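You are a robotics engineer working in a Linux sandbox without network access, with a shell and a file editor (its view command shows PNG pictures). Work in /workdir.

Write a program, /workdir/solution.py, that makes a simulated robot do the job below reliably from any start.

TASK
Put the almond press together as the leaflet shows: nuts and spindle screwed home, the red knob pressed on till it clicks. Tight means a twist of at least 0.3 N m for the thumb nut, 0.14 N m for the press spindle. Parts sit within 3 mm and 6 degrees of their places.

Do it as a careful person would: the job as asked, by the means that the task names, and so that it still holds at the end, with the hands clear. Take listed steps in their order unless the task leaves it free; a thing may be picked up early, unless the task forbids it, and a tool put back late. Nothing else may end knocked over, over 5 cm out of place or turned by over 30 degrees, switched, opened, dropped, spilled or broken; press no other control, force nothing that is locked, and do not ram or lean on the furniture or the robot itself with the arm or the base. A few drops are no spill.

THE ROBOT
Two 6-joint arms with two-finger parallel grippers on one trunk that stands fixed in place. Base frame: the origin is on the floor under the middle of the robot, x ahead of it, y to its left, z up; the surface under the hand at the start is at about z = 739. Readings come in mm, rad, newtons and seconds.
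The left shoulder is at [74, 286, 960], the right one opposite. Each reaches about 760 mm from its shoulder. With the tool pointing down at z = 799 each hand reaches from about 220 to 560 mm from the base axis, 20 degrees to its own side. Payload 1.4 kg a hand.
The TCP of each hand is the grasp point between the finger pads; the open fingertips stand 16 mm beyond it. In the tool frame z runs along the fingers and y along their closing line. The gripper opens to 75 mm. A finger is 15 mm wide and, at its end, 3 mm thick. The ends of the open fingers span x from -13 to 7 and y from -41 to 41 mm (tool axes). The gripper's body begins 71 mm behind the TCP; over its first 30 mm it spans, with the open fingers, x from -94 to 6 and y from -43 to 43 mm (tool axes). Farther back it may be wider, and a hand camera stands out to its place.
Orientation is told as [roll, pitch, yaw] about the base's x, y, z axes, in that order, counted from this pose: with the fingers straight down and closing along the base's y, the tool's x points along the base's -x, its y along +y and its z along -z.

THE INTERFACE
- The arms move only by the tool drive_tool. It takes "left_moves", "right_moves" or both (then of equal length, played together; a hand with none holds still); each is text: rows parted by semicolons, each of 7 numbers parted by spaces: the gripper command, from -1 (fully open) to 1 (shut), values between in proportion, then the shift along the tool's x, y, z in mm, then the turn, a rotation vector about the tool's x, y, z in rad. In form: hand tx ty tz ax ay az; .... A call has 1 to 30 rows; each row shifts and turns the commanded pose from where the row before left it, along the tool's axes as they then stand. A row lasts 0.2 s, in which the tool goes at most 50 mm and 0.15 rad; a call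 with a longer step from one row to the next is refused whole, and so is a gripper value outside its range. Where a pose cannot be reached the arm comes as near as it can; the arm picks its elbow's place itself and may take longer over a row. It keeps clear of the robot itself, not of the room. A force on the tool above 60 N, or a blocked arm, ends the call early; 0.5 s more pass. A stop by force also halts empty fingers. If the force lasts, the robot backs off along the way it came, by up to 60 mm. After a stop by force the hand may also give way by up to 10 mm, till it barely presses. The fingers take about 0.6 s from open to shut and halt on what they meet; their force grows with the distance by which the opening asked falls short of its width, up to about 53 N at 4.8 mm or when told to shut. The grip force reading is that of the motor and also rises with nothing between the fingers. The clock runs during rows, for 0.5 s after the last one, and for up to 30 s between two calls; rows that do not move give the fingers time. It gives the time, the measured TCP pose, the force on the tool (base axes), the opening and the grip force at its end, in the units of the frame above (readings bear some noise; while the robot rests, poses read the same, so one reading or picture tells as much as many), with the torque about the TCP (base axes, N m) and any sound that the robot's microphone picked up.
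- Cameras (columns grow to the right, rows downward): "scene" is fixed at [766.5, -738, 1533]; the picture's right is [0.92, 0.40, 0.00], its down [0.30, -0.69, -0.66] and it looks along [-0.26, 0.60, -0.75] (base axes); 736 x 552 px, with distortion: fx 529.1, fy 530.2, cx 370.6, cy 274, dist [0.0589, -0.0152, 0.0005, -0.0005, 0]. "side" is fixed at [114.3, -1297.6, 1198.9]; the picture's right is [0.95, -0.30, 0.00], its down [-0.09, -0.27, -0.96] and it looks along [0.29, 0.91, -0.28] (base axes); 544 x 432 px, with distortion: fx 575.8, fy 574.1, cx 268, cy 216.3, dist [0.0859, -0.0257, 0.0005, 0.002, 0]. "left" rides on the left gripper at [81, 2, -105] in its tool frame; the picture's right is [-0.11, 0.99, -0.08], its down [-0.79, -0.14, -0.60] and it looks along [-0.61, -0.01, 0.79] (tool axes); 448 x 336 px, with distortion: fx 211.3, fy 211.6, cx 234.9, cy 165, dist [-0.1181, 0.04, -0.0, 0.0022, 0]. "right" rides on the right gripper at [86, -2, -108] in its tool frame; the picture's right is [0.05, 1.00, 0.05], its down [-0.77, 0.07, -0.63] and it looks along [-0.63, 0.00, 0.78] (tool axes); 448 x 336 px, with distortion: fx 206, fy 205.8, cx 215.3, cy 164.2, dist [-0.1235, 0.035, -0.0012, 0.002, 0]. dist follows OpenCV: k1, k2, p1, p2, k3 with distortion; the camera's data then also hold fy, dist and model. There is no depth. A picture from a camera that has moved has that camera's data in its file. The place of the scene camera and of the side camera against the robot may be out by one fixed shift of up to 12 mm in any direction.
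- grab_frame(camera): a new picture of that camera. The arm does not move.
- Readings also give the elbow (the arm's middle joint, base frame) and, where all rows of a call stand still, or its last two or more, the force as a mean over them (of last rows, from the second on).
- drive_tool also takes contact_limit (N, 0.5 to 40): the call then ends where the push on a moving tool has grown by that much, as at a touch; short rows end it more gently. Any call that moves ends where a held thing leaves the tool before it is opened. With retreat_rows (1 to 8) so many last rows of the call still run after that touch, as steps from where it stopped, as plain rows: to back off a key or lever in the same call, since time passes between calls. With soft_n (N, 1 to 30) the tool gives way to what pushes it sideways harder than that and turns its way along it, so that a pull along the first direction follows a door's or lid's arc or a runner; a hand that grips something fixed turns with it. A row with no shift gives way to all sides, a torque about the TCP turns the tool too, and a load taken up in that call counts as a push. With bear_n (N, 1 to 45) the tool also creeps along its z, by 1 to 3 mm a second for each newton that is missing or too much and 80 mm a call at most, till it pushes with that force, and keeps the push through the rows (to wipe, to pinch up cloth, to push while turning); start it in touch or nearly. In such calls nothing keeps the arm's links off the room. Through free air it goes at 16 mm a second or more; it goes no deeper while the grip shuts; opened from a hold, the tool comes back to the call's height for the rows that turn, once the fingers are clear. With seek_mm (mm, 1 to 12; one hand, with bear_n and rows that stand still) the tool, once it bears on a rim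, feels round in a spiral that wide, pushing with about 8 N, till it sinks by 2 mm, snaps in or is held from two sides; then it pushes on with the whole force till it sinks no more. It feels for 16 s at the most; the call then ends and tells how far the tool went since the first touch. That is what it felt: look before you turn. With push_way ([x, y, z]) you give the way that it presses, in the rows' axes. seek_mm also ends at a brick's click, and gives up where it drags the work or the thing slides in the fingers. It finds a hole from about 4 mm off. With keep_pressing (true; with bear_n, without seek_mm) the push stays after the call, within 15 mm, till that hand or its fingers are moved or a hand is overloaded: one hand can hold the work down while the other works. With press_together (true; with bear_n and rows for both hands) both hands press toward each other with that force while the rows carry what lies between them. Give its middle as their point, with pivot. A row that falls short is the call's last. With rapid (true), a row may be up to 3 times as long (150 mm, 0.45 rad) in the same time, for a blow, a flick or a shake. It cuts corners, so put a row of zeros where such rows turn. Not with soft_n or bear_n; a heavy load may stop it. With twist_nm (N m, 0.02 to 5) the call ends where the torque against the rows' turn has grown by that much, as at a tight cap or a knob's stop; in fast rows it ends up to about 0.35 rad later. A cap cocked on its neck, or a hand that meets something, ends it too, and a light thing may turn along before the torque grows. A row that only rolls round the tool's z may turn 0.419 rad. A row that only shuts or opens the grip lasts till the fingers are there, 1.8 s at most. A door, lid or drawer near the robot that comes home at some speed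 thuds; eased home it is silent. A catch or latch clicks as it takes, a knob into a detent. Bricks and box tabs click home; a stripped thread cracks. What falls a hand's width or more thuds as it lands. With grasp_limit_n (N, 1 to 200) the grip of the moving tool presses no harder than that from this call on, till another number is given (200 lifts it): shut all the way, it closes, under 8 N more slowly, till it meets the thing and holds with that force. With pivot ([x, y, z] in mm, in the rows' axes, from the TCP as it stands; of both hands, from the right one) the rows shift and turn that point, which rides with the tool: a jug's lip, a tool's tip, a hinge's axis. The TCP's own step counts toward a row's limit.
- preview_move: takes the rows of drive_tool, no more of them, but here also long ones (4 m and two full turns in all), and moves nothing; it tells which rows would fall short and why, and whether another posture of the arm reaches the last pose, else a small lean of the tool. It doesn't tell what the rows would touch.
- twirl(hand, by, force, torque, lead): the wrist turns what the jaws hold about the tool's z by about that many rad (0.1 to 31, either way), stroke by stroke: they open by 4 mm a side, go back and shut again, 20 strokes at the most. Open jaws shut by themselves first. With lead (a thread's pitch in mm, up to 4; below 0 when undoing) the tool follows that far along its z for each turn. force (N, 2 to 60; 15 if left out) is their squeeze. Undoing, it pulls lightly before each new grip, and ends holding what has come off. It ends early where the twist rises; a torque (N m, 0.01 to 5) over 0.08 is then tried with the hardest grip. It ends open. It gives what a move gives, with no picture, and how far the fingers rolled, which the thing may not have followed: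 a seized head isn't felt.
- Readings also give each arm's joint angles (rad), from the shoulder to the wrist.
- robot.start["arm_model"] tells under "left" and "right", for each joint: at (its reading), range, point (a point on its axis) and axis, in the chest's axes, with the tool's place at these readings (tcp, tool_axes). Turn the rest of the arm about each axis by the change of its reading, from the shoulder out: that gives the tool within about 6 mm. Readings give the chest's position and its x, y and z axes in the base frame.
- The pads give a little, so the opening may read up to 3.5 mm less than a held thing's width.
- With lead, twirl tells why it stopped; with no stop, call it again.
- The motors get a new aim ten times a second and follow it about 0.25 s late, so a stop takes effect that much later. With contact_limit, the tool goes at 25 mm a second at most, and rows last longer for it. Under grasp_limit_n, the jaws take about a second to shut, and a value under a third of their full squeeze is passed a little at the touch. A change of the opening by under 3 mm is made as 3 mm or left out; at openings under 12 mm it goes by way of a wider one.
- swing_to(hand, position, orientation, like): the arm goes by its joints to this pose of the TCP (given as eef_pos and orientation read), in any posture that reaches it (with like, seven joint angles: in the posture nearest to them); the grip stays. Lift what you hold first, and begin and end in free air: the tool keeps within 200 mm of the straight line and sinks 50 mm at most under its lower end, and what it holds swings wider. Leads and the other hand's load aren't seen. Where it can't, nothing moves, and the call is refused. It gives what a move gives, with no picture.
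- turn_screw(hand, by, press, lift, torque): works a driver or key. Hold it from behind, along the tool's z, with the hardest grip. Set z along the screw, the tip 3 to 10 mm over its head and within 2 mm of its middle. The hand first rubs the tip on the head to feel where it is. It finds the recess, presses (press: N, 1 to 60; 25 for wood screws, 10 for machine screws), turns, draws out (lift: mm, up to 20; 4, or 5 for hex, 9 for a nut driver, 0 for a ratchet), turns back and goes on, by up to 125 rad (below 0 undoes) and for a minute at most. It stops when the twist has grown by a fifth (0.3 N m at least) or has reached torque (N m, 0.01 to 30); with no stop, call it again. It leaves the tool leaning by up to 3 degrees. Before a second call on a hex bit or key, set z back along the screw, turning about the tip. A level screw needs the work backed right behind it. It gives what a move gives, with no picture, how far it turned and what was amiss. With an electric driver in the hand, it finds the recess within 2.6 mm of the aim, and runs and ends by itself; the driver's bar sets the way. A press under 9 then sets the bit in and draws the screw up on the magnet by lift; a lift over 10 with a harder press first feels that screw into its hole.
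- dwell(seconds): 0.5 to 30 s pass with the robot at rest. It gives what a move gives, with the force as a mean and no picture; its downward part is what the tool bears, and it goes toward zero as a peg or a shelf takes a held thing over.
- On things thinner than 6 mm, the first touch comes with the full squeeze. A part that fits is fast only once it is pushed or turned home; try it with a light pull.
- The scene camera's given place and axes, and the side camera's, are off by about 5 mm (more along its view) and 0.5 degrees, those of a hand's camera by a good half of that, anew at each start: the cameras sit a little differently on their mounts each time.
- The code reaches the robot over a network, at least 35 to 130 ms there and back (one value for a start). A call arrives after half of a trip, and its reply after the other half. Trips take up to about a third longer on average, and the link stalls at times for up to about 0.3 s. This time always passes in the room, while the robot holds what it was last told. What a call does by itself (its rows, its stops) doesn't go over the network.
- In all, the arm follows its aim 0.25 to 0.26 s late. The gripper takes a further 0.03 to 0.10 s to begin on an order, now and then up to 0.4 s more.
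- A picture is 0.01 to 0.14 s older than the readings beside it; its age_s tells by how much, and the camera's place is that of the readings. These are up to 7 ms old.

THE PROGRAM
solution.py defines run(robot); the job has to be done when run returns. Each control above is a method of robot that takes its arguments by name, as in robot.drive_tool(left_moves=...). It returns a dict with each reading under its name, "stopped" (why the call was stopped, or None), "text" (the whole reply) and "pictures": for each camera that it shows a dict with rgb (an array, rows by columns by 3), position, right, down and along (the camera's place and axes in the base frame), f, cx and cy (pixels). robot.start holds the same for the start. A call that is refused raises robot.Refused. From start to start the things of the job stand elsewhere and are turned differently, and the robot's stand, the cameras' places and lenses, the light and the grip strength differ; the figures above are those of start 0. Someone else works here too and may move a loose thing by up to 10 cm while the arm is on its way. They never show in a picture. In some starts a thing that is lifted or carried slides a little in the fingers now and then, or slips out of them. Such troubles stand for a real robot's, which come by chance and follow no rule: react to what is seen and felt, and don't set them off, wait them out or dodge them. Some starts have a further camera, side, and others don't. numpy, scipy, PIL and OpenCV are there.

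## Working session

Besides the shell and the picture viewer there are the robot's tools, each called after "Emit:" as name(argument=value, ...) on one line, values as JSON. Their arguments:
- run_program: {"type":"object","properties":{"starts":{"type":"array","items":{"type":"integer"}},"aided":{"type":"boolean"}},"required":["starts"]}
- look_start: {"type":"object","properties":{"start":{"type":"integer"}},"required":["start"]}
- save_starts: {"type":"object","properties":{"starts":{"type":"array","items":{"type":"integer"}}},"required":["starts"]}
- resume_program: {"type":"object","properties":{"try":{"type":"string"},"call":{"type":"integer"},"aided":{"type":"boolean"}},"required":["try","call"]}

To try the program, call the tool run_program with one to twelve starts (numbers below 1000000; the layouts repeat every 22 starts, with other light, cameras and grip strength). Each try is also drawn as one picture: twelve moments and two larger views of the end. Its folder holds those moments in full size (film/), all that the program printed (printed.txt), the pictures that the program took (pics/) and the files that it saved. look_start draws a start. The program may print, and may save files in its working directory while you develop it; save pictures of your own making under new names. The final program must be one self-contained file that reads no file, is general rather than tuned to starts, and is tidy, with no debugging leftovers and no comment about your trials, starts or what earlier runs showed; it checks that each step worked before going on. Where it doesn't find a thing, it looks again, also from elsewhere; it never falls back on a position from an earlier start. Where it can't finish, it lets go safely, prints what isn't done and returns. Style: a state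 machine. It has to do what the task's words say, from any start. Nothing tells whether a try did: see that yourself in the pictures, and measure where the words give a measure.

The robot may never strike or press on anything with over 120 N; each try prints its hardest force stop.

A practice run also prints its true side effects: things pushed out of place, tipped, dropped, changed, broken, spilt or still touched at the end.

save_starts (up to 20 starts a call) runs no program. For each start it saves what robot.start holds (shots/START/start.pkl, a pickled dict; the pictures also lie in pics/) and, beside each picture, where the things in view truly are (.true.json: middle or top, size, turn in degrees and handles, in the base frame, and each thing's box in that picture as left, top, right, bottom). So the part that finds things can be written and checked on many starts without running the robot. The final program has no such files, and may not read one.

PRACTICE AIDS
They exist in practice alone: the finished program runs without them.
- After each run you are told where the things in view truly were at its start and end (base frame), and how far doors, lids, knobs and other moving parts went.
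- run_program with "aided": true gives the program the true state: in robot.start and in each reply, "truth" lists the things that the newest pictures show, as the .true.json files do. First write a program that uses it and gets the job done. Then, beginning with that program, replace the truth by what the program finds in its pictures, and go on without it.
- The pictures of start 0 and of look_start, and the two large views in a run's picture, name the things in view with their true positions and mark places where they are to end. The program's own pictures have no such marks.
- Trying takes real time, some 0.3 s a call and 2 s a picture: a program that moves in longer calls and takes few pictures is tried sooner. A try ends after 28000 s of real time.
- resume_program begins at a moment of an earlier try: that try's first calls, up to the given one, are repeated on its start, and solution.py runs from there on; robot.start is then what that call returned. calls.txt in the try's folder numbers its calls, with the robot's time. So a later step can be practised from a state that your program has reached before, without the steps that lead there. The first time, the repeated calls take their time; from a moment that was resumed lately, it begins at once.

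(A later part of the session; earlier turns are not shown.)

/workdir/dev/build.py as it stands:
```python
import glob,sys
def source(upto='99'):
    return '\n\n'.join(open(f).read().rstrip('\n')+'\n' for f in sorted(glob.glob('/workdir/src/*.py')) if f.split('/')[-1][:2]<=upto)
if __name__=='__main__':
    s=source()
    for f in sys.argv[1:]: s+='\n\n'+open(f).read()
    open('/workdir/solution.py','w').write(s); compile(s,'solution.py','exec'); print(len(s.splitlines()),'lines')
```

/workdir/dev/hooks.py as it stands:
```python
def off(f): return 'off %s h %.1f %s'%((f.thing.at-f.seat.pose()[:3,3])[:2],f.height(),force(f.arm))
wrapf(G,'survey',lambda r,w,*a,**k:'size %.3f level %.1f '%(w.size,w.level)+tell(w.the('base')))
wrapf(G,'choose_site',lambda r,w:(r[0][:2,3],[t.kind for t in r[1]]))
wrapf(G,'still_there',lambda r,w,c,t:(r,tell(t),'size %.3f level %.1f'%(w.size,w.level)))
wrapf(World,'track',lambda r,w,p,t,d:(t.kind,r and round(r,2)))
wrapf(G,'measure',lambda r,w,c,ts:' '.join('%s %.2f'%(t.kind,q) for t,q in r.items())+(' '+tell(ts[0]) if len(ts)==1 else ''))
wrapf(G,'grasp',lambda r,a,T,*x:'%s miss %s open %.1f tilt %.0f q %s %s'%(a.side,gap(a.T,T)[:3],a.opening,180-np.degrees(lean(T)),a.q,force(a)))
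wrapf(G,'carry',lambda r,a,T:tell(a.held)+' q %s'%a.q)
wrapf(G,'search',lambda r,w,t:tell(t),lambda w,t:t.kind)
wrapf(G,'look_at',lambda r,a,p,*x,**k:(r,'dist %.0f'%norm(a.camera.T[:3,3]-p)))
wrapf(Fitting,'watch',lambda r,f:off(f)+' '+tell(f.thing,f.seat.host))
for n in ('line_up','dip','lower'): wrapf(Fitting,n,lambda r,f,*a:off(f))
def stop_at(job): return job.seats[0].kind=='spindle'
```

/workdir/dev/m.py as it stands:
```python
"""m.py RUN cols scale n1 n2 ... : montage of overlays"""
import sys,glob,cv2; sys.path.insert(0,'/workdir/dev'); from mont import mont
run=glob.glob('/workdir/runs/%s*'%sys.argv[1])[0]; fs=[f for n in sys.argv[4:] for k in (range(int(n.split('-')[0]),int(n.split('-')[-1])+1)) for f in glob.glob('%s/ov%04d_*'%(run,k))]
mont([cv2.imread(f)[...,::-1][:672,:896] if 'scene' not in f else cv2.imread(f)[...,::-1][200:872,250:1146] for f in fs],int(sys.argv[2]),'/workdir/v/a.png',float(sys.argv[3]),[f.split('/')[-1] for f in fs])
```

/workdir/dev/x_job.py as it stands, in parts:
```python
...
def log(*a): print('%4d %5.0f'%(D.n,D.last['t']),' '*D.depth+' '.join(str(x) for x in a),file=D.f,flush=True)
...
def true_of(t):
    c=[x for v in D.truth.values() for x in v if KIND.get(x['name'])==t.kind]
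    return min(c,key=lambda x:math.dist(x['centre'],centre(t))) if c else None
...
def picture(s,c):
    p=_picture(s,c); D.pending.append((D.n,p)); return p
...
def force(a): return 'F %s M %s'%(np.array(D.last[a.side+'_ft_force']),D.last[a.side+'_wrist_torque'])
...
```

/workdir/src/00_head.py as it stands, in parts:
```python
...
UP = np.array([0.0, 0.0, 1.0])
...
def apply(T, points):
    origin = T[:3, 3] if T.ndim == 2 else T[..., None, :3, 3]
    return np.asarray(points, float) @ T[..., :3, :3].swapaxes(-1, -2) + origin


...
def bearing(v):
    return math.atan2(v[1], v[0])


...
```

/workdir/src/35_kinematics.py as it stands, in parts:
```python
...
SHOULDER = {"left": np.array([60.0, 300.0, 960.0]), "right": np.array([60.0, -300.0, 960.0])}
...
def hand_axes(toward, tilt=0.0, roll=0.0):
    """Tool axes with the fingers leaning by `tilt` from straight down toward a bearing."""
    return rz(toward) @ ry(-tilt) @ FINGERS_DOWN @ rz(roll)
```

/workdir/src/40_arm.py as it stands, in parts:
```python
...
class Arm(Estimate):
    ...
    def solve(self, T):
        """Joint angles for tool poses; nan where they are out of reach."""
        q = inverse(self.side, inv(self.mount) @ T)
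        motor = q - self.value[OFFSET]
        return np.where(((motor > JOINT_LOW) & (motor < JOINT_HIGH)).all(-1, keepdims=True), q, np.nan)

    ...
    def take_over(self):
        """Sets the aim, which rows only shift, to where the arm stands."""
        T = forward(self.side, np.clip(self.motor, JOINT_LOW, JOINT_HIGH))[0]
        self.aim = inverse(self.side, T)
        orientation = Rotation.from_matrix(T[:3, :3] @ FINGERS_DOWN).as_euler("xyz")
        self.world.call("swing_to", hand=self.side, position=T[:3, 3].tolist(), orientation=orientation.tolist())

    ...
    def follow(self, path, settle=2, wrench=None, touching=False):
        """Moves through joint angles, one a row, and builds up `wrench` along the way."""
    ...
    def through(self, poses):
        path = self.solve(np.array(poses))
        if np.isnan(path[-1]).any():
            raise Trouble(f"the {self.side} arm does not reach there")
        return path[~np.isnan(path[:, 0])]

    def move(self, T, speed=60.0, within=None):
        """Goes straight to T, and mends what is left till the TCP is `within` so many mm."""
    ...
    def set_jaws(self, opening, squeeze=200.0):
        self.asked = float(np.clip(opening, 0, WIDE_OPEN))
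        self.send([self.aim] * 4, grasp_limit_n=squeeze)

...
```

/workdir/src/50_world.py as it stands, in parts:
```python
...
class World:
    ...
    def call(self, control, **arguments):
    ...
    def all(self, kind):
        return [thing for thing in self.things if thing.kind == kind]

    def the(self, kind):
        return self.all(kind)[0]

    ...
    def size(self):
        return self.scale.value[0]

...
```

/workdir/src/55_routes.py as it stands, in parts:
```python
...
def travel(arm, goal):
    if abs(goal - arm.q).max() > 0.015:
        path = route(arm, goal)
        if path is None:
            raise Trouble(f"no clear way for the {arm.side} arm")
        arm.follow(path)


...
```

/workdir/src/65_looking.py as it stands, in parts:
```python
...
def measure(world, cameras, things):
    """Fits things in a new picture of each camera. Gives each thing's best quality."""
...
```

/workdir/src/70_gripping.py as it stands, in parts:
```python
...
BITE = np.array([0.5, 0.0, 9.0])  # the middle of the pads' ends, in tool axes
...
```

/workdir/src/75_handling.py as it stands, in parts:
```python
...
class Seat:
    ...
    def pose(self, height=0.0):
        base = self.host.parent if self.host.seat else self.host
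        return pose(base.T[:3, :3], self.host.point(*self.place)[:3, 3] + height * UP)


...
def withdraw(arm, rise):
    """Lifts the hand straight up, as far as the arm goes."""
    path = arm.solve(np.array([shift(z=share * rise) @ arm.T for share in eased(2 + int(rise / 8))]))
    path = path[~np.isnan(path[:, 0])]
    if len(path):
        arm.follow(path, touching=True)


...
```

```bash
cd /workdir && cat > dev/l.sh <<'E'
#!/bin/bash
# l.sh RUN [from-call] [to-call]: compact log
awk -v a=${2:-0} -v b=${3:-99999} '($1+0>=a && $1+0<=b) || /Trouble|Error/' /workdir/runs/$1*/dev.log | grep -v '^ *File\|^ *[~^]\|< measure.*cup\|track\|== choose\|look_at' | sed -E 's/ M \[[^]]*\]//; s/ at \[[^]]*\]//; s/ yaw [-0-9.]+\/[-0-9]+//; s/ +/ /g; s/\[ /[/g; s/cpu [0-9]+//; s/, .size.*//' | cut -c1-170
E
chmod +x dev/l.sh; dev/l.sh 011
```

```text
 199 419 RESUME /workdir/ck/418.6_355_-129_876_276_-211_961.pkl 418.6_355_-129_876_276_-210_962
 199 419 == take basket (ck 199) 
 203 435 < still_there (True, 'basket lean 0.0 | relerr [-0.1 0.3 -0.7] tilt 0'
 206 442 < grasp left miss [-0.6 0.4 0.3] open 3.8 tilt 20 q [-0.5 0.7 1.6 0.5 0. 0. ] F [-0.9 1.7 4.6]
 207 444 == fit basket (ck 207) 
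 210 458 < carry basket lean 1.4 | relerr [-1.5 0.6 -0.5] tilt 2 q [-1. 0.9 0.9 1. 0.1 0.2]
 212 458 < watch off [0.5 -0.2] h 20.7 F [-1.6 2.2 0.2] basket lean 1.4 | relerr [-0.2 0.7 -0.4] tilt 2
 215 462 < watch off [-0.3 -0.1] h 12.9 F [-0.6 -1.9 2.4] basket lean 0.1 | relerr [-3.3 -0.1 -1.2] tilt 1
 220 473 < line_up off [1.1 -2.1] h 14.4 F [3. -3.2 -0.6]
 221 476 < dip off [-0.5 0.5] h 2.7 F [-3.9 7.1 0.2]
 224 483 < lower off [-0.7 -0.2] h 2.2 F [4.5 -5.1 9.7]
 228 488 < watch off [0.2 0.2] h 1.1 F [-6.5 10.1 -4. ] basket lean 1.1 | relerr [0.1 0.8 -1.9] tilt 0
 228 488 == take ram (ck 226) 
 230 496 < still_there (True, 'ram lean 0.0 | relerr [2.7 -2.4 -0.7] tilt 0'
 237 510 < grasp left miss [-1.1 0.1 -0.5] open 22.4 tilt 28 q [-0.3 1.1 0.9 0.7 0. 0. ] F [5.8 -1.9 -0.8]
 238 512 == fit ram (ck 238) 
 241 522 < carry ram lean 0.1 | relerr [0.1 -0.9 -0.7] tilt 0 q [-1. 0.7 0.9 1. -0. -0.1]
 245 527 < watch off [-0.8 -1.6] h 60.7 F [-6.2 10.3 -3. ] ram lean 0.0 | relerr [3.3 -0.4 1.7] tilt 0
 249 531 < watch off [-0.5 -1.4] h 44.6 F [6.5 -10.7 2.2] ram lean 0.1 | relerr [3.5 -0.3 2.5] tilt 0
 252 538 < line_up off [-0.1 -0.8] h 43.7 F [-2.5 2.9 -0.8]
 253 541 < dip off [-0.3 -0.7] h 42.5 F [-2.5 4.4 1.8]
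 258 545 < watch off [2. -0.3] h 44.9 F [5.6 -11.2 2.3] ram lean 0.2 | relerr [2. -1.3 2.8] tilt 0
 263 556 < line_up off [-0.4 0.7] h 43.3 F [-2.5 5.2 -3. ]
 264 559 < dip off [-1.3 3. ] h 30.2 F [-5.2 8. -2.3]
 265 562 < lower off [2.5 0.3] h -3.8 F [7.1 -8.6 0.8]
 270 566 < watch off [1.9 0. ] h -3.9 F [0.2 -1.3 -3.5] ram lean 1.4 | relerr [1.4 0.5 13. ] tilt 0
 270 566 == take cap (ck 267) 
 273 580 < still_there (True, 'cap lean 0.0 | relerr [-3.2 -1. -1.4] tilt 0'
 276 587 < grasp right miss [1.1 -0.5 0.2] open 31.1 tilt 10 q [-0.2 0.6 2. 0.4 0. -0. ] F [1.3 1.1 4.1]
 277 589 == fit cap (ck 277) 
 279 596 < carry cap lean 2.3 | relerr [1.1 0.5 -5.9] tilt 1 q [0.5 0.4 1.6 1. -0. 0. ]
 283 602 < watch off [0.7 3.2] h 16.9 F [-6.9 -4.6 -1.8] cap lean 1.4 | relerr [0.4 0.5 -15.3] tilt 1
 288 608 < watch off [0.9 -0.6] h 13.1 F [3.5 0.8 1.6] cap lean 0.3 | relerr [0.5 0.9 -15.2] tilt 1
 292 617 < line_up off [0.8 0.4] h 13.3 F [-1.4 -1.8 -1.3]
 293 620 < dip off [-0.7 -0.7] h 2.9 F [0.1 0. 1.4]
 294 622 < lower off [-0.3 -0.4] h -4.7 F [7.4 2.9 -0.1]
 299 626 < watch off [-0.7 0.3] h -7.9 F [0.3 -1.1 -3.9] cap lean 0.9 | relerr [-1. -0.3 -8.2] tilt 0
 299 626 == take tube (ck 296) 
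 303 642 < still_there (True, 'tube lean 0.0 | relerr [-2.7 -1.2 -0.7] tilt 0'
 307 650 < grasp right miss [-0.6 -1. -0.7] open 17.6 tilt 28 q [-0.3 1. 1.1 0.6 -0.1 -0.3] F [9.8 -2.6 -0.6]
 308 653 == fit tube (ck 308) 
 310 660 < carry tube lean 1.9 | relerr [-0.8 -0. -0.6] tilt 1 q [0.3 0.1 1.6 1. -0. -0. ]
 314 666 < watch off [-5.5 -0.9] h 142.0 F [-6.1 -2.5 -3.8] tube lean 1.5 | relerr [-1.1 -0.2 -0.6] tilt 1
 319 672 < watch off [2.1 0.1] h 136.2 F [6.8 2.9 2.5] tube lean 0.7 | relerr [-1.3 -1.1 -1.5] tilt 1
 321 677 < line_up off [-0.1 -0.2] h 135.6 F [-1.3 0.6 -2.1]
 322 680 < dip off [-0.4 -0.1] h 123.9 F [-2.3 0.3 0.7]
 324 689 < lower off [-0.6 -0.8] h 1.0 F [0.6 -0.5 4.8]
 329 694 < watch off [-0.5 0.5] h 0.2 F [0.1 -0.1 -5. ] tube lean 0.2 | relerr [-1.5 -0.5 -1.4] tilt 0
 329 694 == take tube (ck 326) 
 332 708 < still_there (True, 'tube lean 0.0 | relerr [-1.5 -1.5 -0.7] tilt 0'
 335 714 < grasp right miss [-0.1 -0.1 -1.3] open 17.6 tilt 28 q [-0.1 0.9 1.2 0.5 0. 0. ] F [1.7 -1. 3.1]
 336 718 == fit tube (ck 336) 
 338 725 < carry tube lean 0.4 | relerr [0.2 0. -1. ] tilt 0 q [0.7 0.1 1.6 1. 0. 0.1]
 342 730 < watch off [-0.3 1.1] h 144.5 F [-3. -4.2 -4.3] tube lean 0.4 | relerr [0.3 0.2 -1.2] tilt 0
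 347 736 < watch off [0.3 2.8] h 136.8 F [0.3 1.5 -3.5] tube lean 0.5 | relerr [0.7 -0.8 -0.9] tilt 1
 349 741 < line_up off [0.4 0.6] h 136.3 F [1. 1.6 -0.2]
 350 744 < dip off [0.4 0.1] h 125.6 F [-1.2 -0.8 1.2]
 352 753 < lower off [-0.7 -0.3] h 1.0 F [-0.2 -0.9 4.7]
 357 758 < watch off [-0.6 0.4] h 1.1 F [-0.6 1.3 -4.1] tube lean 0.2 | relerr [0. 0. -0.6] tilt 0
 357 758 == take yoke (ck 354) 
 361 775 < still_there (True, 'yoke lean 0.0 | relerr [-1.9 -0.1 -0.9] tilt 0'
 368 788 < grasp right miss [-3.4 1.6 -2.8] open 31.3 tilt 0 q [-0.5 1. 1.2 0.9 0. 0.9] F [1.4 -2.3 -0.2]
 369 791 == fit yoke (ck 369) 
 372 804 < carry yoke lean 0.3 | relerr [-0.8 -1.2 -1.4] tilt 1 q [0.6 0.4 1.5 1.4 -0. -1.4]
 376 810 < watch off [-5.4 1.4] h 40.4 F [-6.4 -5.4 -5.3] yoke lean 0.3 | relerr [-1. -1.3 -1.1] tilt 1
 380 814 < watch off [-2. 0.5] h 33.8 F [-0.4 0.9 1.1] yoke lean 0.2 | relerr [-1.6 -1.2 -0.8] tilt 1
 385 826 < line_up off [0.4 0.1] h 34.4 F [1.8 1.8 -1.2]
 386 829 < dip off [0.6 -0. ] h 26.4 F [-2.8 -3.3 0.6]
 391 832 < watch off [-0.8 -0.2] h 33.1 F [6.6 6. 0.6] yoke lean 2.1 | relerr [-1.1 -1.2 -0.4] tilt 3
 392 836 < line_up off [0.1 0.1] h 33.0 F [1.9 0.8 -0.9]
 393 839 < dip off [-0.3 -0.5] h 22.6 F [-1.6 -1.2 0.2]
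 394 842 < lower off [0.6 -1.8] h 2.2 F [7. 3.5 1.9]
 399 846 < watch off [-0.7 -1. ] h 2.5 F [0.1 1.5 -4.3] yoke lean 0.4 | relerr [-1.3 -1.6 -0. ] tilt 0
 399 846 == take nut (ck 396) 
 403 866 < still_there (True, 'nut lean 0.0 | relerr [-1.2 -0.6 -0.9] tilt 0'
 406 872 < grasp right miss [-0. -0.6 -0.9] open 28.4 tilt 20 q [-0.3 0.3 2.5 0.1 0.2 0.7] F [0.5 1.7 5.8]
 407 875 == fit nut (ck 407) 
 409 881 < carry nut lean 0.5 | relerr [-0.8 -1.5 -1.6] tilt 1 q [0.3 0.2 1.6 1. -0. -0. ]
 413 887 < watch off [1.2 1.9] h 24.8 F [-5.9 -3.3 -3.2] nut lean 0.7 | relerr [-0.4 -1.2 -1.9] tilt 1
 417 891 < watch off [0.7 0.6] h 20.1 F [0.7 -1. 2.3] nut lean 0.2 | relerr [-0.7 -0.4 -1.6] tilt 1
 419 897 < line_up off [0.2 0.4] h 20.2 F [0. 0.2 -0.4]
 420 900 < dip off [-0.1 0. ] h 9.8 F [-3.1 -1.8 0.7]
 427 920 < lower off [0.8 -0.9] h 9.3 F [3.8 -0.1 10.7]
 432 924 < watch off [-0.5 -0.4] h 9.4 F [0.5 -0.4 -2.8] nut lean 0.7 | relerr [-0.9 -0.5 -2.3] tilt 0
 432 924 == take nut (ck 429) 
 435 938 < still_there (True, 'nut lean 0.0 | relerr [-0.6 -0.7 -0.9] tilt 0'
 442 952 < grasp right miss [-0.6 -0.2 -1.6] open 28.4 tilt 20 q [-0.6 0.7 1.9 0.3 0.2 0.4] F [-0.2 -1. 2.7]
 443 954 == fit nut (ck 443) 
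 446 964 < carry nut lean 0.9 | relerr [-1.1 -1. -1. ] tilt 0 q [0.7 0.2 1.6 1. 0. 0.1]
 450 970 < watch off [0.6 -0.3] h 27.8 F [-4.6 -5.4 -3.1] nut lean 0.9 | relerr [-1.3 -1.1 -0.9] tilt 0
 456 977 < watch off [0.5 -0.3] h 21.0 F [5.3 3.5 0.4] nut lean 0.2 | relerr [-1.4 -1.1 -1.7] tilt 1
 460 987 < line_up off [-0. 0.] h 20.9 F [-1.7 0.5 -1.9]
 461 990 < dip off [-0.5 -0.5] h 10.0 F [-1.6 -0.8 2.2]
 468 1010 < lower off [-0.3 0.1] h 9.2 F [3.4 1. 13.5]
 473 1014 < watch off [-0.1 0.1] h 9.6 F [-0.4 0.2 -4.7] nut lean 1.4 | relerr [-1.1 -1. -2.2] tilt 0
 476 1014 END
 476 1014 cup lean 1.3 | relerr [-0.8 -0.6 -0.2] tilt 0 seat off [0.1 -0.9 1.5] [761.0, 798.0]
 476 1014 strainer lean 0.8 | relerr [-1.2 -0.6 -0.3] tilt 0 seat off [0.4 1.1 -0.4] [782.0, 808.0]
 476 1014 pan lean 0.3 | relerr [-2.4 -1.3 -0.1] tilt 0 seat off [0.1 0.6 1.2] [813.0, 836.0]
 476 1014 sieve lean 0.4 | relerr [-1.7 -1.4 1.3] tilt 0 seat off [0.7 -1. 2.9] [817.0, 837.0]
 476 1014 basket lean 0.3 | relerr [-1.8 -1.3 -1.5] tilt 0 seat off [-0.5 0.2 1.7] [822.0, 881.0]
 476 1014 ram lean 3.0 | relerr [-0.2 -1.9 12.3] tilt 0 seat off [2.2 -0.1 -3.1] [822.0, 888.0]
 476 1014 cap lean 1.0 | relerr [-1.3 -1.3 1.2] tilt 0 seat off [-0.7 1.7 -10.9] [880.0, 893.0]
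 476 1014 tube lean 0.1 | relerr [-0.5 -0.4 -1.1] tilt 0 seat off [-0.5 0.6 0.6] [813.0, 916.0]
 476 1014 yoke lean 0.4 | relerr [-1.4 -1.4 -0.6] tilt 0 seat off [-1. -0.5 2. ] [916.0, 937.0]
 476 1014 nut lean 0.6 | relerr [-0.5 -0.5 -1.7] tilt 0 seat off [-0.5 -0.4 10. ] [938.0, 954.0]
 476 1014 tube lean 0.3 | relerr [-1.9 -1.7 -0.4] tilt 0 seat off [-1.2 0.2 1.3] [813.0, 916.0]
 476 1014 nut lean 1.4 | relerr [-1.1 -1. -2.2] tilt 0 seat off [-0.1 0.1 9.6] [938.0, 954.0]
```

View /workdir/runs/011_start28/film.png

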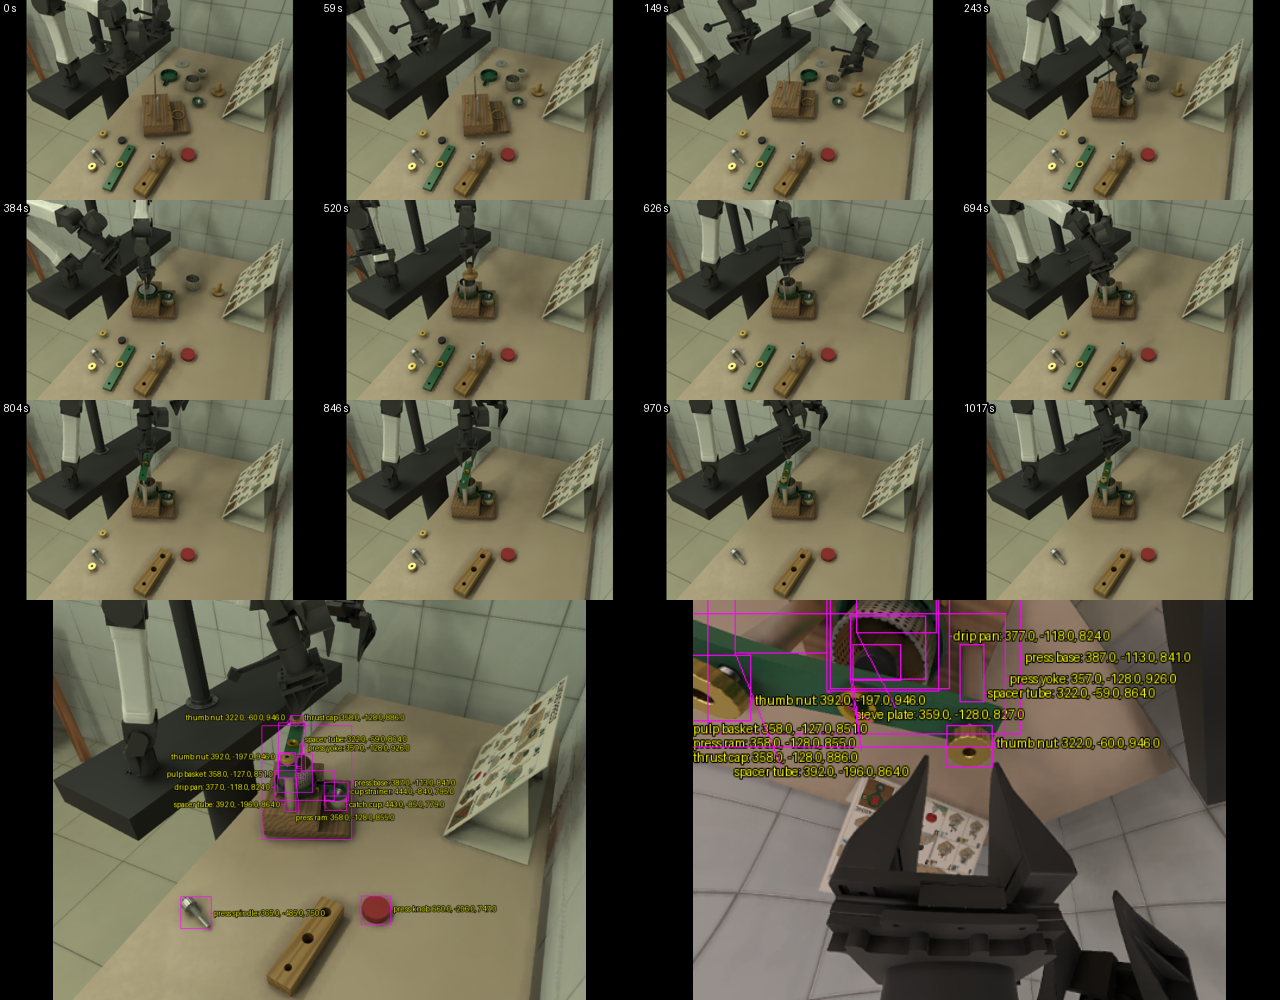

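```bash
cd /workdir
grep '== choose' runs/011_start28/dev.log | tail -1; tail -8 runs/011_start28/calls.txt; head -3 runs/011_start28/calls.txt
cat > dev/x_e1.py <<'E'
def stop_at(job):
    w=job.world; arm=w.arms['right']
    def show(n,tag):
        w.picture('scene'); x=true_of(n); b=true_of(w.the('base'))
        log(tag,'nut',x['centre'],x['yaw'],x['tilt'],'base',b['centre'],b['yaw'],'q5 %.3f aim %.3f'%(arm.motor[5],arm.aim[5]),'open',arm.opening,force(arm),'tcp-nut',apply(arm.T,BITE)-n.at)
    n=w.all('nut')[1]
    def tool(n,roll,z=0):
        R=hand_axes(bearing(n.at-SHOULDER[arm.side]),0,roll); return pose(R,n.at+UP*(10+z)-R@BITE)
    arm.asked=46; travel(arm,arm.solve(tool(n,-1.6,25))); arm.move(tool(n,-1.6),30,1.5); show(n,'ready')
    r=w.call('twirl',hand='right',by=8,lead=2.0,torque=0.4); arm.take_over(); show(n,'twirled')
    arm.set_jaws(46); withdraw(arm,30)
    n=w.all('nut')[0]
    travel(arm,arm.solve(tool(n,-1.6,25))); arm.move(tool(n,-1.6),30,1.5); show(n,'ready'); z0=true_of(n)['centre'][2]
    for k in range(9):
        dz=true_of(n)['centre'][2]-z0
        arm.set_jaws(0,12)
        for a,b in ((-1.6,0),(0,1.6)):
            arm.follow(arm.through([tool(n,r,dz-.5) for r in np.linspace(a,b,14)[1:]]),touching=True); show(n,' turned')
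        arm.set_jaws(46)
        arm.follow(arm.through([tool(n,r,dz-1) for r in np.linspace(1.6,-1.6,26)[1:]])); show(n,'back')
    return True
E
python3 dev/build.py dev/x_job.py dev/x_e1.py
```

```text
 473  1014 == choose nut (ck 470) cpu 59
469 1011.4 s drive_tool
470 1013.8 s drive_tool
471 1013.9 s grab_frame
472 1014.5 s grab_frame
473 1015.1 s grab_frame
474 1016.6 s grab_frame
475 1016.7 s grab_frame
476 1016.8 s grab_frame
1 0.9 s swing_to
2 1.7 s swing_to
3 5.7 s drive_tool
2169 lines
```

Emit:
resume_program(try="011_start28", call=470, aided=true)

```text
start 28: the program ran to its end; ended at 1330 s after 92 calls; force stops 0; side effects: ap nut1 is still touched; picture: runs/012_start28/film.png
truly, at the start (base frame, mm): press base middle [478.0, -173.0, 841.0], turned 127.0 degrees; catch cup middle [481.0, 237.0, 758.0], turned -57.0 degrees; cup strainer middle [565.0, 2.0, 752.0], turned 59.0 degrees; drip pan middle [332.0, 109.0, 751.0], turned 13.0 degrees; sieve plate middle [325.0, 290.0, 749.0], turned -169.0 degrees; pulp basket middle [482.0, 110.0, 768.0], turned -165.0 degrees; press ram middle [620.0, 137.0, 772.0], turned -65.0 degrees; thrust cap middle [392.0, -374.0, 746.0], turned -10.0 degrees; press yoke middle [464.0, -473.0, 749.0], turned 101.0 degrees; spacer tube middle [586.0, -366.0, 795.0], turned 20.0 degrees; spacer tube middle [588.0, -430.0, 795.0], turned 163.0 degrees; press spindle middle [364.0, -485.0, 750.0], turned -67.0 degrees; press knob middle [660.0, -296.0, 747.0], turned -90.0 degrees; thumb nut middle [379.0, -530.0, 747.0], turned 102.0 degrees; thumb nut middle [302.0, -390.0, 747.0], turned -47.0 degrees; spindle holder middle [588.0, -430.0, 754.0], turned -89.0 degrees
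truly, at the end (base frame, mm): press base middle [372.0, -131.0, 841.0], turned 100.0 degrees; catch cup middle [434.0, -119.0, 779.0], turned -36.0 degrees; cup strainer middle [435.0, -119.0, 795.0], turned 71.0 degrees; drip pan middle [361.0, -133.0, 824.0], turned 101.0 degrees; sieve plate middle [341.0, -138.0, 827.0], turned 175.0 degrees; pulp basket middle [341.0, -137.0, 851.0], turned 136.0 degrees; press ram middle [340.0, -138.0, 855.0], turned -115.0 degrees; thrust cap middle [340.0, -138.0, 886.0], turned 12.0 degrees; press yoke middle [338.0, -137.0, 926.0], turned -79.0 degrees; spacer tube middle [324.0, -62.0, 864.0], turned 45.0 degrees; spacer tube middle [352.0, -213.0, 864.0], turned 161.0 degrees; press spindle middle [365.0, -485.0, 750.0], turned -66.0 degrees; press knob middle [660.0, -296.0, 747.0], turned -90.0 degrees; thumb nut middle [324.0, -62.0, 945.0], turned 1.0 degrees; thumb nut middle [352.0, -213.0, 946.0], turned -120.0 degrees; spindle holder middle [588.0, -430.0, 754.0], turned -89.0 degrees
```

```bash
cd /workdir && cut -c1-330 runs/012*/dev.log | head -44
```

```text
 470  1014 RESUME /workdir/ck/1013.8_339_130_1039_328_-75_978.pkl 1013.8_339_130_1039_328_-75_978
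 470  1014 == choose nut (ck 470) cpu 1
 474  1025 ready nut [322.0, -60.0, 946.0] -161.0 0 base [387.0, -113.0, 841.0] 117.0 q5 -1.551 aim -1.535 open 46.2 F [-1.2 -3.5  0.5] M [-0.15, -0.02, 0.08] tcp-nut [-0.1 -0.9  9.4]
 475  1105 [twirl] fingers rolled: 3.334 | strokes: 4
 477  1106 twirled nut [324.0, -62.0, 945.0] 2.0 0 base [372.0, -131.0, 841.0] 101.0 q5 1.922 aim 1.921 open 74.8 F [0.8 0.1 0.2] M [0.0, -0.04, -0.01] tcp-nut [  1.4  -0.6 -47.8]
 487  1136 ready nut [353.0, -213.0, 946.0] 11.0 0 base [372.0, -131.0, 841.0] 101.0 q5 -1.536 aim -1.562 open 45.6 F [-0.8  5.7 22.7] M [-0.18, 0.43, -0.18] tcp-nut [-4.8 -0.2 23.1]
 490  1145  turned nut [353.0, -213.0, 946.0] -4.0 0 base [372.0, -131.0, 841.0] 101.0 q5 -0.055 aim -0.043 open 0.0 F [-8.2 -1.8 -3.3] M [0.14, -0.08, 0.03] tcp-nut [ 5.1 -4.3 -3.6]
 492  1150  turned nut [353.0, -213.0, 946.0] -4.0 0 base [372.0, -131.0, 841.0] 101.0 q5 1.424 aim 1.435 open 0.0 F [7.6 2.3 1.7] M [0.09, 0.12, 0.04] tcp-nut [ 1.4 -4.9  4.1]
 495  1158 back nut [353.0, -213.0, 946.0] -4.0 0 base [372.0, -131.0, 841.0] 101.0 q5 -1.553 aim -1.565 open 46.2 F [6.9 2.6 0.8] M [0.0, 0.07, -0.12] tcp-nut [-0.6  7.1  3.6]
 498  1167  turned nut [353.0, -213.0, 946.0] -4.0 0 base [372.0, -131.0, 841.0] 101.0 q5 -0.055 aim -0.043 open 0.0 F [-8.7 -1.9 -2.2] M [0.12, -0.1, 0.05] tcp-nut [ 4.9 -4.  -3.9]
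 500  1171  turned nut [353.0, -213.0, 946.0] -4.0 0 base [372.0, -131.0, 841.0] 101.0 q5 1.423 aim 1.435 open 0.0 F [7.6 1.5 1.7] M [0.08, 0.15, 0.05] tcp-nut [-0.6 -5.   6.5]
 503  1180 back nut [353.0, -213.0, 946.0] -8.0 0 base [372.0, -131.0, 841.0] 101.0 q5 -1.545 aim -1.556 open 45.6 F [6.4 3.4 1.6] M [0.0, 0.07, -0.05] tcp-nut [0.1 3.9 7.1]
 506  1188  turned nut [353.0, -213.0, 946.0] -8.0 0 base [372.0, -131.0, 841.0] 101.0 q5 -0.053 aim -0.043 open 0.0 F [-6.3 -1.3 -2. ] M [0.14, -0.03, 0.08] tcp-nut [ 4.9 -4.2 -3.9]
 508  1192  turned nut [353.0, -213.0, 946.0] -8.0 0 base [372.0, -131.0, 841.0] 101.0 q5 1.422 aim 1.435 open 0.0 F [7.5 1.7 2.4] M [0.1, 0.13, 0.08] tcp-nut [-1.7 -5.7  7.9]
 511  1201 back nut [353.0, -213.0, 946.0] -17.0 0 base [372.0, -131.0, 841.0] 101.0 q5 -1.533 aim -1.553 open 46.4 F [6.8 2.2 2.8] M [0.07, 0.06, -0.06] tcp-nut [-0.   3.4  8.1]
 514  1209  turned nut [353.0, -213.0, 946.0] -17.0 0 base [372.0, -131.0, 841.0] 101.0 q5 -0.058 aim -0.043 open 0.0 F [-7.4 -1.7 -2.7] M [0.12, -0.08, 0.05] tcp-nut [ 4.9 -4.4 -3.7]
 516  1213  turned nut [353.0, -213.0, 946.0] -17.0 0 base [372.0, -131.0, 841.0] 101.0 q5 1.417 aim 1.435 open 0.0 F [8.1 1.8 2.2] M [0.06, 0.13, 0.06] tcp-nut [-1.9 -6.5  7.6]
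 519  1222 back nut [353.0, -213.0, 946.0] -36.0 0 base [372.0, -131.0, 841.0] 101.0 q5 -1.540 aim -1.559 open 45.6 F [7.  4.2 2.6] M [0.09, 0.05, -0.09] tcp-nut [-1.7  4.4  8.1]
 522  1231  turned nut [353.0, -213.0, 946.0] -36.0 0 base [372.0, -131.0, 841.0] 101.0 q5 -0.054 aim -0.043 open 0.0 F [-7.6 -2.5 -2.5] M [0.13, -0.08, 0.02] tcp-nut [ 4.5 -4.4 -3. ]
 524  1235  turned nut [353.0, -213.0, 946.0] -36.0 0 base [372.0, -131.0, 841.0] 101.0 q5 1.421 aim 1.435 open 0.0 F [7.  1.2 2.3] M [0.08, 0.1, 0.06] tcp-nut [-2.2 -6.5  9.3]
 527  1244 back nut [352.0, -213.0, 946.0] -53.0 0 base [372.0, -131.0, 841.0] 101.0 q5 -1.537 aim -1.560 open 46.2 F [6.4 2.9 2.2] M [0.09, 0.03, -0.08] tcp-nut [0.7 1.  9.4]
 530  1252  turned nut [352.0, -213.0, 946.0] -53.0 0 base [372.0, -131.0, 841.0] 101.0 q5 -0.050 aim -0.043 open 0.0 F [-8.4 -2.  -3.1] M [0.13, -0.03, 0.05] tcp-nut [ 4.4 -4.2 -2.9]
 532  1256  turned nut [352.0, -213.0, 946.0] -53.0 0 base [372.0, -131.0, 841.0] 101.0 q5 1.428 aim 1.435 open 0.0 F [7.6 1.9 2.7] M [0.12, 0.11, 0.05] tcp-nut [-4.2 -6.3  7.9]
 535  1265 back nut [352.0, -213.0, 946.0] -75.0 0 base [372.0, -131.0, 841.0] 101.0 q5 -1.541 aim -1.563 open 46.2 F [6.6 4.2 1.9] M [0.1, 0.05, -0.08] tcp-nut [-0.5  3.3  8.4]
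 538  1273  turned nut [352.0, -213.0, 946.0] -75.0 0 base [372.0, -131.0, 841.0] 101.0 q5 -0.054 aim -0.043 open 0.0 F [-8.9 -2.6 -3. ] M [0.12, -0.05, 0.04] tcp-nut [ 3.5 -4.7 -3.2]
 540  1277  turned nut [352.0, -213.0, 946.0] -75.0 0 base [372.0, -131.0, 841.0] 101.0 q5 1.428 aim 1.435 open 0.0 F [7.1 2.6 2.3] M [0.09, 0.11, 0.03] tcp-nut [-5.8 -6.4  7.4]
 543  1286 back nut [352.0, -213.0, 946.0] -90.0 0 base [372.0, -131.0, 841.0] 101.0 q5 -1.542 aim -1.563 open 46.4 F [6.4 4.2 2.2] M [0.1, 0.02, -0.07] tcp-nut [0.4 1.7 9.5]
 546  1295  turned nut [352.0, -213.0, 946.0] -90.0 0 base [372.0, -131.0, 841.0] 101.0 q5 -0.056 aim -0.043 open 0.0 F [-8.9 -2.  -3.4] M [0.13, -0.08, 0.06] tcp-nut [ 4.1 -5.6 -3.6]
 548  1299  turned nut [352.0, -213.0, 946.0] -90.0 0 base [372.0, -131.0, 841.0] 101.0 q5 1.418 aim 1.435 open 0.0 F [7.7 2.6 2.6] M [0.09, 0.14, 0.05] tcp-nut [-4.9 -7.2  8.9]
 551  1308 back nut [352.0, -213.0, 946.0] -107.0 0 base [372.0, -131.0, 841.0] 101.0 q5 -1.545 aim -1.562 open 45.6 F [5.9 3.2 1.6] M [0.1, 0.02, -0.08] tcp-nut [-1.2  3.6  8.7]
 554  1316  turned nut [352.0, -213.0, 946.0] -107.0 0 base [372.0, -131.0, 841.0] 101.0 q5 -0.053 aim -0.043 open 0.0 F [-7.8 -0.7 -2.7] M [0.12, -0.02, 0.05] tcp-nut [ 4.6 -4.7 -2.3]
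 556  1320  turned nut [352.0, -213.0, 946.0] -107.0 0 base [372.0, -131.0, 841.0] 101.0 q5 1.422 aim 1.435 open 0.0 F [7.8 2.3 1.5] M [0.05, 0.12, 0.07] tcp-nut [-5.4 -7.8  7.8]
 559  1329 back nut [352.0, -213.0, 946.0] -120.0 0 base [372.0, -131.0, 841.0] 100.0 q5 -1.539 aim -1.559 open 46.2 F [6.5 4.6 2.3] M [0.06, 0.02, -0.07] tcp-nut [-1.1  2.7  7.8]
 562  1329 END
 562  1329 cup at [443. -85. 761.] lean 1.3 | relerr [-6.8 15.4 -0.2] tilt 0 yaw -36.0/38 seat off [ 0.1 -0.9  1.5] [761.0, 798.0]
 562  1329 strainer at [443. -84. 783.] lean 0.8 | relerr [-7.2 16.4 -0.3] tilt 0 yaw 71.0/28 seat off [ 0.4  1.1 -0.4] [782.0, 808.0]
 562  1329 pan at [ 357. -128.  813.] lean 0.3 | relerr [-1.4 -4.3 -0.1] tilt 0 yaw 101.0/117 seat off [0.1 0.6 1.2] [813.0, 836.0]
 562  1329 sieve at [ 358. -129.  819.] lean 0.4 | relerr [ 1.3 -9.4  1.3] tilt 0 yaw 175.0/-2 seat off [ 0.7 -1.   2.9] [817.0, 837.0]
 562  1329 basket at [ 357. -128.  821.] lean 0.3 | relerr [ 0.2 -9.3 -1.5] tilt 0 yaw 136.0/-43 seat off [-0.5  0.2  1.7] [822.0, 881.0]
 562  1329 ram at [ 359. -128.  835.] lean 3.0 | relerr [ 2.8 -9.9 12.3] tilt 0 yaw -115.0/-33 seat off [ 2.2 -0.1 -3.1] [822.0, 888.0]
 562  1329 cap at [ 357. -129.  881.] lean 1.0 | relerr [ 1.7 -9.3  1.2] tilt 0 yaw 12.0/38 seat off [ -0.7   1.7 -10.9] [880.0, 893.0]
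 562  1329 tube at [ 392. -196.  812.] lean 0.1 | relerr [24.5 -1.4 -1.1] tilt 0 yaw 161.0/108 seat off [-0.5  0.6  0.6] [813.0, 916.0]
 562  1329 yoke at [ 356. -129.  916.] lean 0.4 | relerr [  2.6 -10.4  -0.6] tilt 0 yaw -79.0/-63 seat off [-1.  -0.5  2. ] [916.0, 937.0]
 562  1329 nut at [ 392. -197.  937.] lean 0.6 | relerr [24.5 -2.5 -1.7] tilt 0 yaw -120.0/78 seat off [-0.5 -0.4 10. ] [937.0, 954.0]
```

```bash
cd /workdir && cat > dev/x_e1.py <<'E'
def stop_at(job):
    w=job.world; arm=w.arms['right']
    for a in w.arms.values(): log((a.extra_lag*1000).tolist().__repr__() and (a.extra_lag*1000).ravel())
    def show(n,tag):
        w.picture('scene'); x=true_of(n); b=true_of(w.the('base'))
        log(tag,'nut',x['centre'][2],x['foot_top_z'],x['yaw'],'base',b['centre'][:2],b['yaw'],'q5 %.3f aim %.3f'%(arm.motor[5],arm.aim[5]),arm.opening,force(arm),apply(arm.T,BITE)-n.at)
    n=w.all('nut')[1]
    def tool(n,roll,z=0):
        R=hand_axes(bearing(n.at-SHOULDER[arm.side]),0,roll); return pose(R,n.at+UP*(13+z)-R@BITE)
    arm.asked=46; travel(arm,arm.solve(tool(n,-1.7,25))); arm.move(tool(n,-1.7),30,1.5); show(n,'ready')
    z0=true_of(n)['centre'][2]
    for k in range(13):
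        dz=true_of(n)['centre'][2]-z0
        arm.set_jaws(0,12)
        for a,b in ((-1.7,0),(0,1.7)) if k<2 else ((-1.7,1.7),):
            arm.follow(arm.through([tool(n,r,dz-.5) for r in np.linspace(a,b,int(8*(b-a)))[1:]]),touching=True); show(n,' turned')
        arm.set_jaws(46)
        arm.follow(arm.through([tool(n,r,dz-1) for r in np.linspace(1.7,-1.7,28)[1:]]),touching=True)
        if k<3: show(n,'back')
    return True
E
python3 dev/build.py dev/x_job.py dev/x_e1.py
```

```text
2168 lines
```

Emit:
resume_program(try="011_start28", call=470, aided=true)

```text
start 28: the program ran to its end; ended at 1289 s after 94 calls; force stops 0; side effects: the hand isn't clear of ap nut0; picture: runs/013_start28/film.png
truly, at the start (base frame, mm): press base middle [478.0, -173.0, 841.0], turned 127.0 degrees; catch cup middle [481.0, 237.0, 758.0], turned -57.0 degrees; cup strainer middle [565.0, 2.0, 752.0], turned 59.0 degrees; drip pan middle [332.0, 109.0, 751.0], turned 13.0 degrees; sieve plate middle [325.0, 290.0, 749.0], turned -169.0 degrees; pulp basket middle [482.0, 110.0, 768.0], turned -165.0 degrees; press ram middle [620.0, 137.0, 772.0], turned -65.0 degrees; thrust cap middle [392.0, -374.0, 746.0], turned -10.0 degrees; press yoke middle [464.0, -473.0, 749.0], turned 101.0 degrees; spacer tube middle [586.0, -366.0, 795.0], turned 20.0 degrees; spacer tube middle [588.0, -430.0, 795.0], turned 163.0 degrees; press spindle middle [364.0, -485.0, 750.0], turned -67.0 degrees; press knob middle [660.0, -296.0, 747.0], turned -90.0 degrees; thumb nut middle [379.0, -530.0, 747.0], turned 102.0 degrees; thumb nut middle [302.0, -390.0, 747.0], turned -47.0 degrees; spindle holder middle [588.0, -430.0, 754.0], turned -89.0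 degrees
truly, at the end (base frame, mm): press base middle [387.0, -112.0, 841.0], turned 118.0 degrees; catch cup middle [442.0, -85.0, 779.0], turned -20.0 degrees; cup strainer middle [443.0, -84.0, 795.0], turned 87.0 degrees; drip pan middle [376.0, -118.0, 824.0], turned 117.0 degrees; sieve plate middle [358.0, -128.0, 827.0], turned -169.0 degrees; pulp basket middle [358.0, -127.0, 851.0], turned 152.0 degrees; press ram middle [358.0, -128.0, 855.0], turned -99.0 degrees; thrust cap middle [357.0, -128.0, 886.0], turned 28.0 degrees; press yoke middle [356.0, -128.0, 926.0], turned -63.0 degrees; spacer tube middle [320.0, -60.0, 864.0], turned 62.0 degrees; spacer tube middle [392.0, -196.0, 864.0], turned 177.0 degrees; press spindle middle [365.0, -485.0, 750.0], turned -66.0 degrees; press knob middle [660.0, -296.0, 747.0], turned -90.0 degrees; thumb nut middle [320.0, -60.0, 938.0], turned 31.0 degrees; thumb nut middle [392.0, -196.0, 946.0], turned 28.0 degrees
```

```bash
cd /workdir && sed 's/\.0\([], ]\)/\1/g; s/  */ /g' runs/013*/dev.log | sed '/END/q' | cut -c1-230
```

```text
 470 1014 RESUME /workdir/ck/1013.8_339_130_1039_328_-75_978.pkl 1013.8_339_130_1039_328_-75_978
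 470 1014 == choose nut (ck 470) cpu 1
 470 1014 [-3.9 -6.5 3.3 -1.5 3. -1.3 -6.4 -4.5 3.9 -5.5 -3.4 -8. ]
 470 1014 [ -8.7 -8.7 12.9 -9.5 -0.4 13.2 3.2 -13.7 9.7 -18.3 5.1 7.3]
 475 1026 ready nut 946 [938, 954] -161 base [387, -113] 117 q5 -1.663 aim -1.665 46.2 F [3.5 3.8 2.3] M [-0.06, 0.09, -0.1] [ 0.2 -1. 11.9]
 478 1035 turned nut 946 [937, 954] 103 base [387, -113] 117 q5 -0.083 aim -0.056 28.6 F [-6.6 -4.8 -4. ] M [-0.01, 0.18, 0.1] [ 0.5 -0.4 11.4]
 480 1041 turned nut 945 [937, 954] 7 base [387, -113] 117 q5 1.489 aim 1.521 28.6 F [4.7 4.6 1.4] M [0.13, -0.12, 0.11] [ 0.9 -0. 11.3]
 484 1051 back nut 945 [937, 954] 7 base [387, -113] 117 q5 -1.656 aim -1.663 45.6 F [6.3 5.5 2.8] M [-0.17, 0.04, -0.02] [-0.7 -0.8 11.3]
 487 1060 turned nut 945 [937, 953] -90 base [387, -112] 117 q5 -0.077 aim -0.056 28.9 F [-7.8 -6.6 0. ] M [0.23, 0.01, 0.08] [ 0.6 0.2 10.7]
 489 1067 turned nut 945 [936, 953] 174 base [387, -112] 117 q5 1.491 aim 1.521 28.9 F [4.2 4.4 1. ] M [0.17, -0.11, 0.09] [ 1.3 -0.5 10.3]
 493 1077 back nut 945 [936, 953] 174 base [387, -112] 117 q5 -1.652 aim -1.663 45.9 F [4.9 3.7 0.4] M [-0.09, -0.04, -0.06] [-0.9 -0.2 9.9]
 496 1086 turned nut 944 [936, 952] -20 base [387, -112] 117 q5 1.506 aim 1.521 27.8 F [6.4 4.4 2.5] M [0.04, 0.12, 0.13] [ 1.6 -0.9 9.4]
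 500 1096 back nut 944 [936, 952] -19 base [387, -112] 117 q5 -1.655 aim -1.663 45.6 F [4.6 4.2 0.6] M [-0.16, -0.03, -0.04] [-1.7 -0.2 10.5]
 503 1105 turned nut 943 [935, 952] 148 base [387, -112] 117 q5 1.495 aim 1.521 28.9 F [4.6 3.6 2.2] M [0.17, -0.06, 0.09] [ 1.4 -1.1 9.4]
 509 1124 turned nut 943 [934, 951] -47 base [387, -112] 117 q5 1.502 aim 1.521 28.4 F [5.9 4.4 2.2] M [0.12, -0.06, 0.07] [ 1.5 -1.2 8.5]
 515 1144 turned nut 942 [934, 950] 125 base [387, -112] 118 q5 1.497 aim 1.521 27.8 F [5.7 4. 2. ] M [0.17, -0.07, 0.09] [ 1.4 -1.1 8.1]
 521 1163 turned nut 941 [933, 950] -67 base [387, -112] 118 q5 1.506 aim 1.521 28.6 F [5.2 3.7 1.9] M [0.05, 0.03, 0.08] [ 0.7 -0.7 8.1]
 527 1182 turned nut 941 [932, 949] 97 base [387, -112] 118 q5 1.502 aim 1.521 28.4 F [5.8 3.8 1. ] M [0.18, -0.14, 0.08] [ 0.8 -0.6 6.3]
 533 1201 turned nut 940 [932, 948] -91 base [387, -112] 118 q5 1.504 aim 1.521 27.8 F [4.6 4.2 1.1] M [0.2, -0.12, 0.08] [ 0.9 -0.8 6. ]
 539 1220 turned nut 939 [931, 948] 76 base [387, -112] 118 q5 1.503 aim 1.521 28.9 F [5.3 3.9 2.1] M [0.16, -0.12, 0.13] [ 1.3 -1.2 5.8]
 545 1240 turned nut 939 [930, 947] -120 base [387, -112] 118 q5 1.506 aim 1.521 28.4 F [5.7 3.4 1.8] M [0.14, -0.1, 0.11] [ 1.4 -2. 5.7]
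 551 1259 turned nut 938 [930, 946] 53 base [387, -112] 118 q5 1.506 aim 1.521 27.5 F [6.2 3.8 1.1] M [0.16, -0.04, 0.14] [ 1.1 -2.1 4.7]
 558 1278 turned nut 938 [930, 946] 31 base [387, -112] 118 q5 1.503 aim 1.521 28.6 F [6.1 4.4 2.1] M [0.13, -0.01, 0.16] [-0.1 -0.6 5.1]
 564 1288 END
```

```bash
cd /workdir
cat > dev/x_e1.py <<'E'
def stop_at(job):
    w=job.world; arm=w.arms['right']; arm.asked=46; arm.take_over()
    def show(n,tag):
        w.picture('scene'); x=true_of(n); b=true_of(w.the('base'))
        log(tag,'nut',x['yaw'],'base',b['centre'][:2],b['yaw'],'q5 %.3f lag %.3f'%(arm.motor[5],arm.aim[5]-arm.motor[5]),arm.opening,force(arm))
    n=w.all('nut')[1]
    def tool(n,roll,z=0):
        R=hand_axes(bearing(n.at-SHOULDER[arm.side]),0,roll); return pose(R,n.at+UP*(13+z)-R@BITE)
    arm.follow(arm.through([tool(n,r,-8.5) for r in np.linspace(-1.7,-.3,12)[1:]]),touching=True)
    for r in -.3+.03*np.arange(1,4):
        arm.follow(arm.through([tool(n,r-.015,-8.5),tool(n,r,-8.5)]),settle=0,touching=True); show(n,'free')
    arm.set_jaws(0,200); show(n,'shut')
    for r in r+.03*np.arange(1,25):
        arm.follow(arm.through([tool(n,r-.015,-8.5),tool(n,r,-8.5)]),settle=0,touching=True); show(n,'step')
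        if arm.aim[5]-arm.motor[5]>.14: break
    return True
E
python3 dev/build.py dev/x_job.py dev/x_e1.py; tail -5 runs/013*/calls.txt
```

```text
2164 lines
560 1287.5 s drive_tool
561 1288.5 s drive_tool
562 1288.6 s grab_frame
563 1288.7 s grab_frame
564 1288.9 s grab_frame
```

Emit:
resume_program(try="013_start28", call=561, aided=true)

```text
start 28: the program ran to its end; ended at 1338 s after 61 calls; force stops 0; side effects: ap nut0 is still touched; picture: runs/014_start28/film.png
truly, at the start (base frame, mm): press base middle [478.0, -173.0, 841.0], turned 127.0 degrees; catch cup middle [481.0, 237.0, 758.0], turned -57.0 degrees; cup strainer middle [565.0, 2.0, 752.0], turned 59.0 degrees; drip pan middle [332.0, 109.0, 751.0], turned 13.0 degrees; sieve plate middle [325.0, 290.0, 749.0], turned -169.0 degrees; pulp basket middle [482.0, 110.0, 768.0], turned -165.0 degrees; press ram middle [620.0, 137.0, 772.0], turned -65.0 degrees; thrust cap middle [392.0, -374.0, 746.0], turned -10.0 degrees; press yoke middle [464.0, -473.0, 749.0], turned 101.0 degrees; spacer tube middle [586.0, -366.0, 795.0], turned 20.0 degrees; spacer tube middle [588.0, -430.0, 795.0], turned 163.0 degrees; press spindle middle [364.0, -485.0, 750.0], turned -67.0 degrees; press knob middle [660.0, -296.0, 747.0], turned -90.0 degrees; thumb nut middle [379.0, -530.0, 747.0], turned 102.0 degrees; thumb nut middle [302.0, -390.0, 747.0], turned -47.0 degrees; spindle holder middle [588.0, -430.0, 754.0], turned -89.0 degrees
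truly, at the end (base frame, mm): press base middle [387.0, -112.0, 841.0], turned 118.0 degrees; catch cup middle [442.0, -85.0, 779.0], turned -20.0 degrees; cup strainer middle [443.0, -84.0, 795.0], turned 86.0 degrees; drip pan middle [376.0, -118.0, 824.0], turned 117.0 degrees; sieve plate middle [358.0, -128.0, 827.0], turned -169.0 degrees; pulp basket middle [358.0, -127.0, 851.0], turned 152.0 degrees; press ram middle [358.0, -128.0, 855.0], turned -99.0 degrees; thrust cap middle [357.0, -128.0, 886.0], turned 28.0 degrees; press yoke middle [356.0, -128.0, 926.0], turned -63.0 degrees; spacer tube middle [320.0, -60.0, 864.0], turned 62.0 degrees; spacer tube middle [392.0, -196.0, 864.0], turned 177.0 degrees; press spindle middle [365.0, -485.0, 750.0], turned -66.0 degrees; press knob middle [660.0, -296.0, 747.0], turned -90.0 degrees; thumb nut middle [321.0, -60.0, 938.0], turned 17.0 degrees; thumb nut middle [392.0, -196.0, 946.0], turned 28.0 degrees
```

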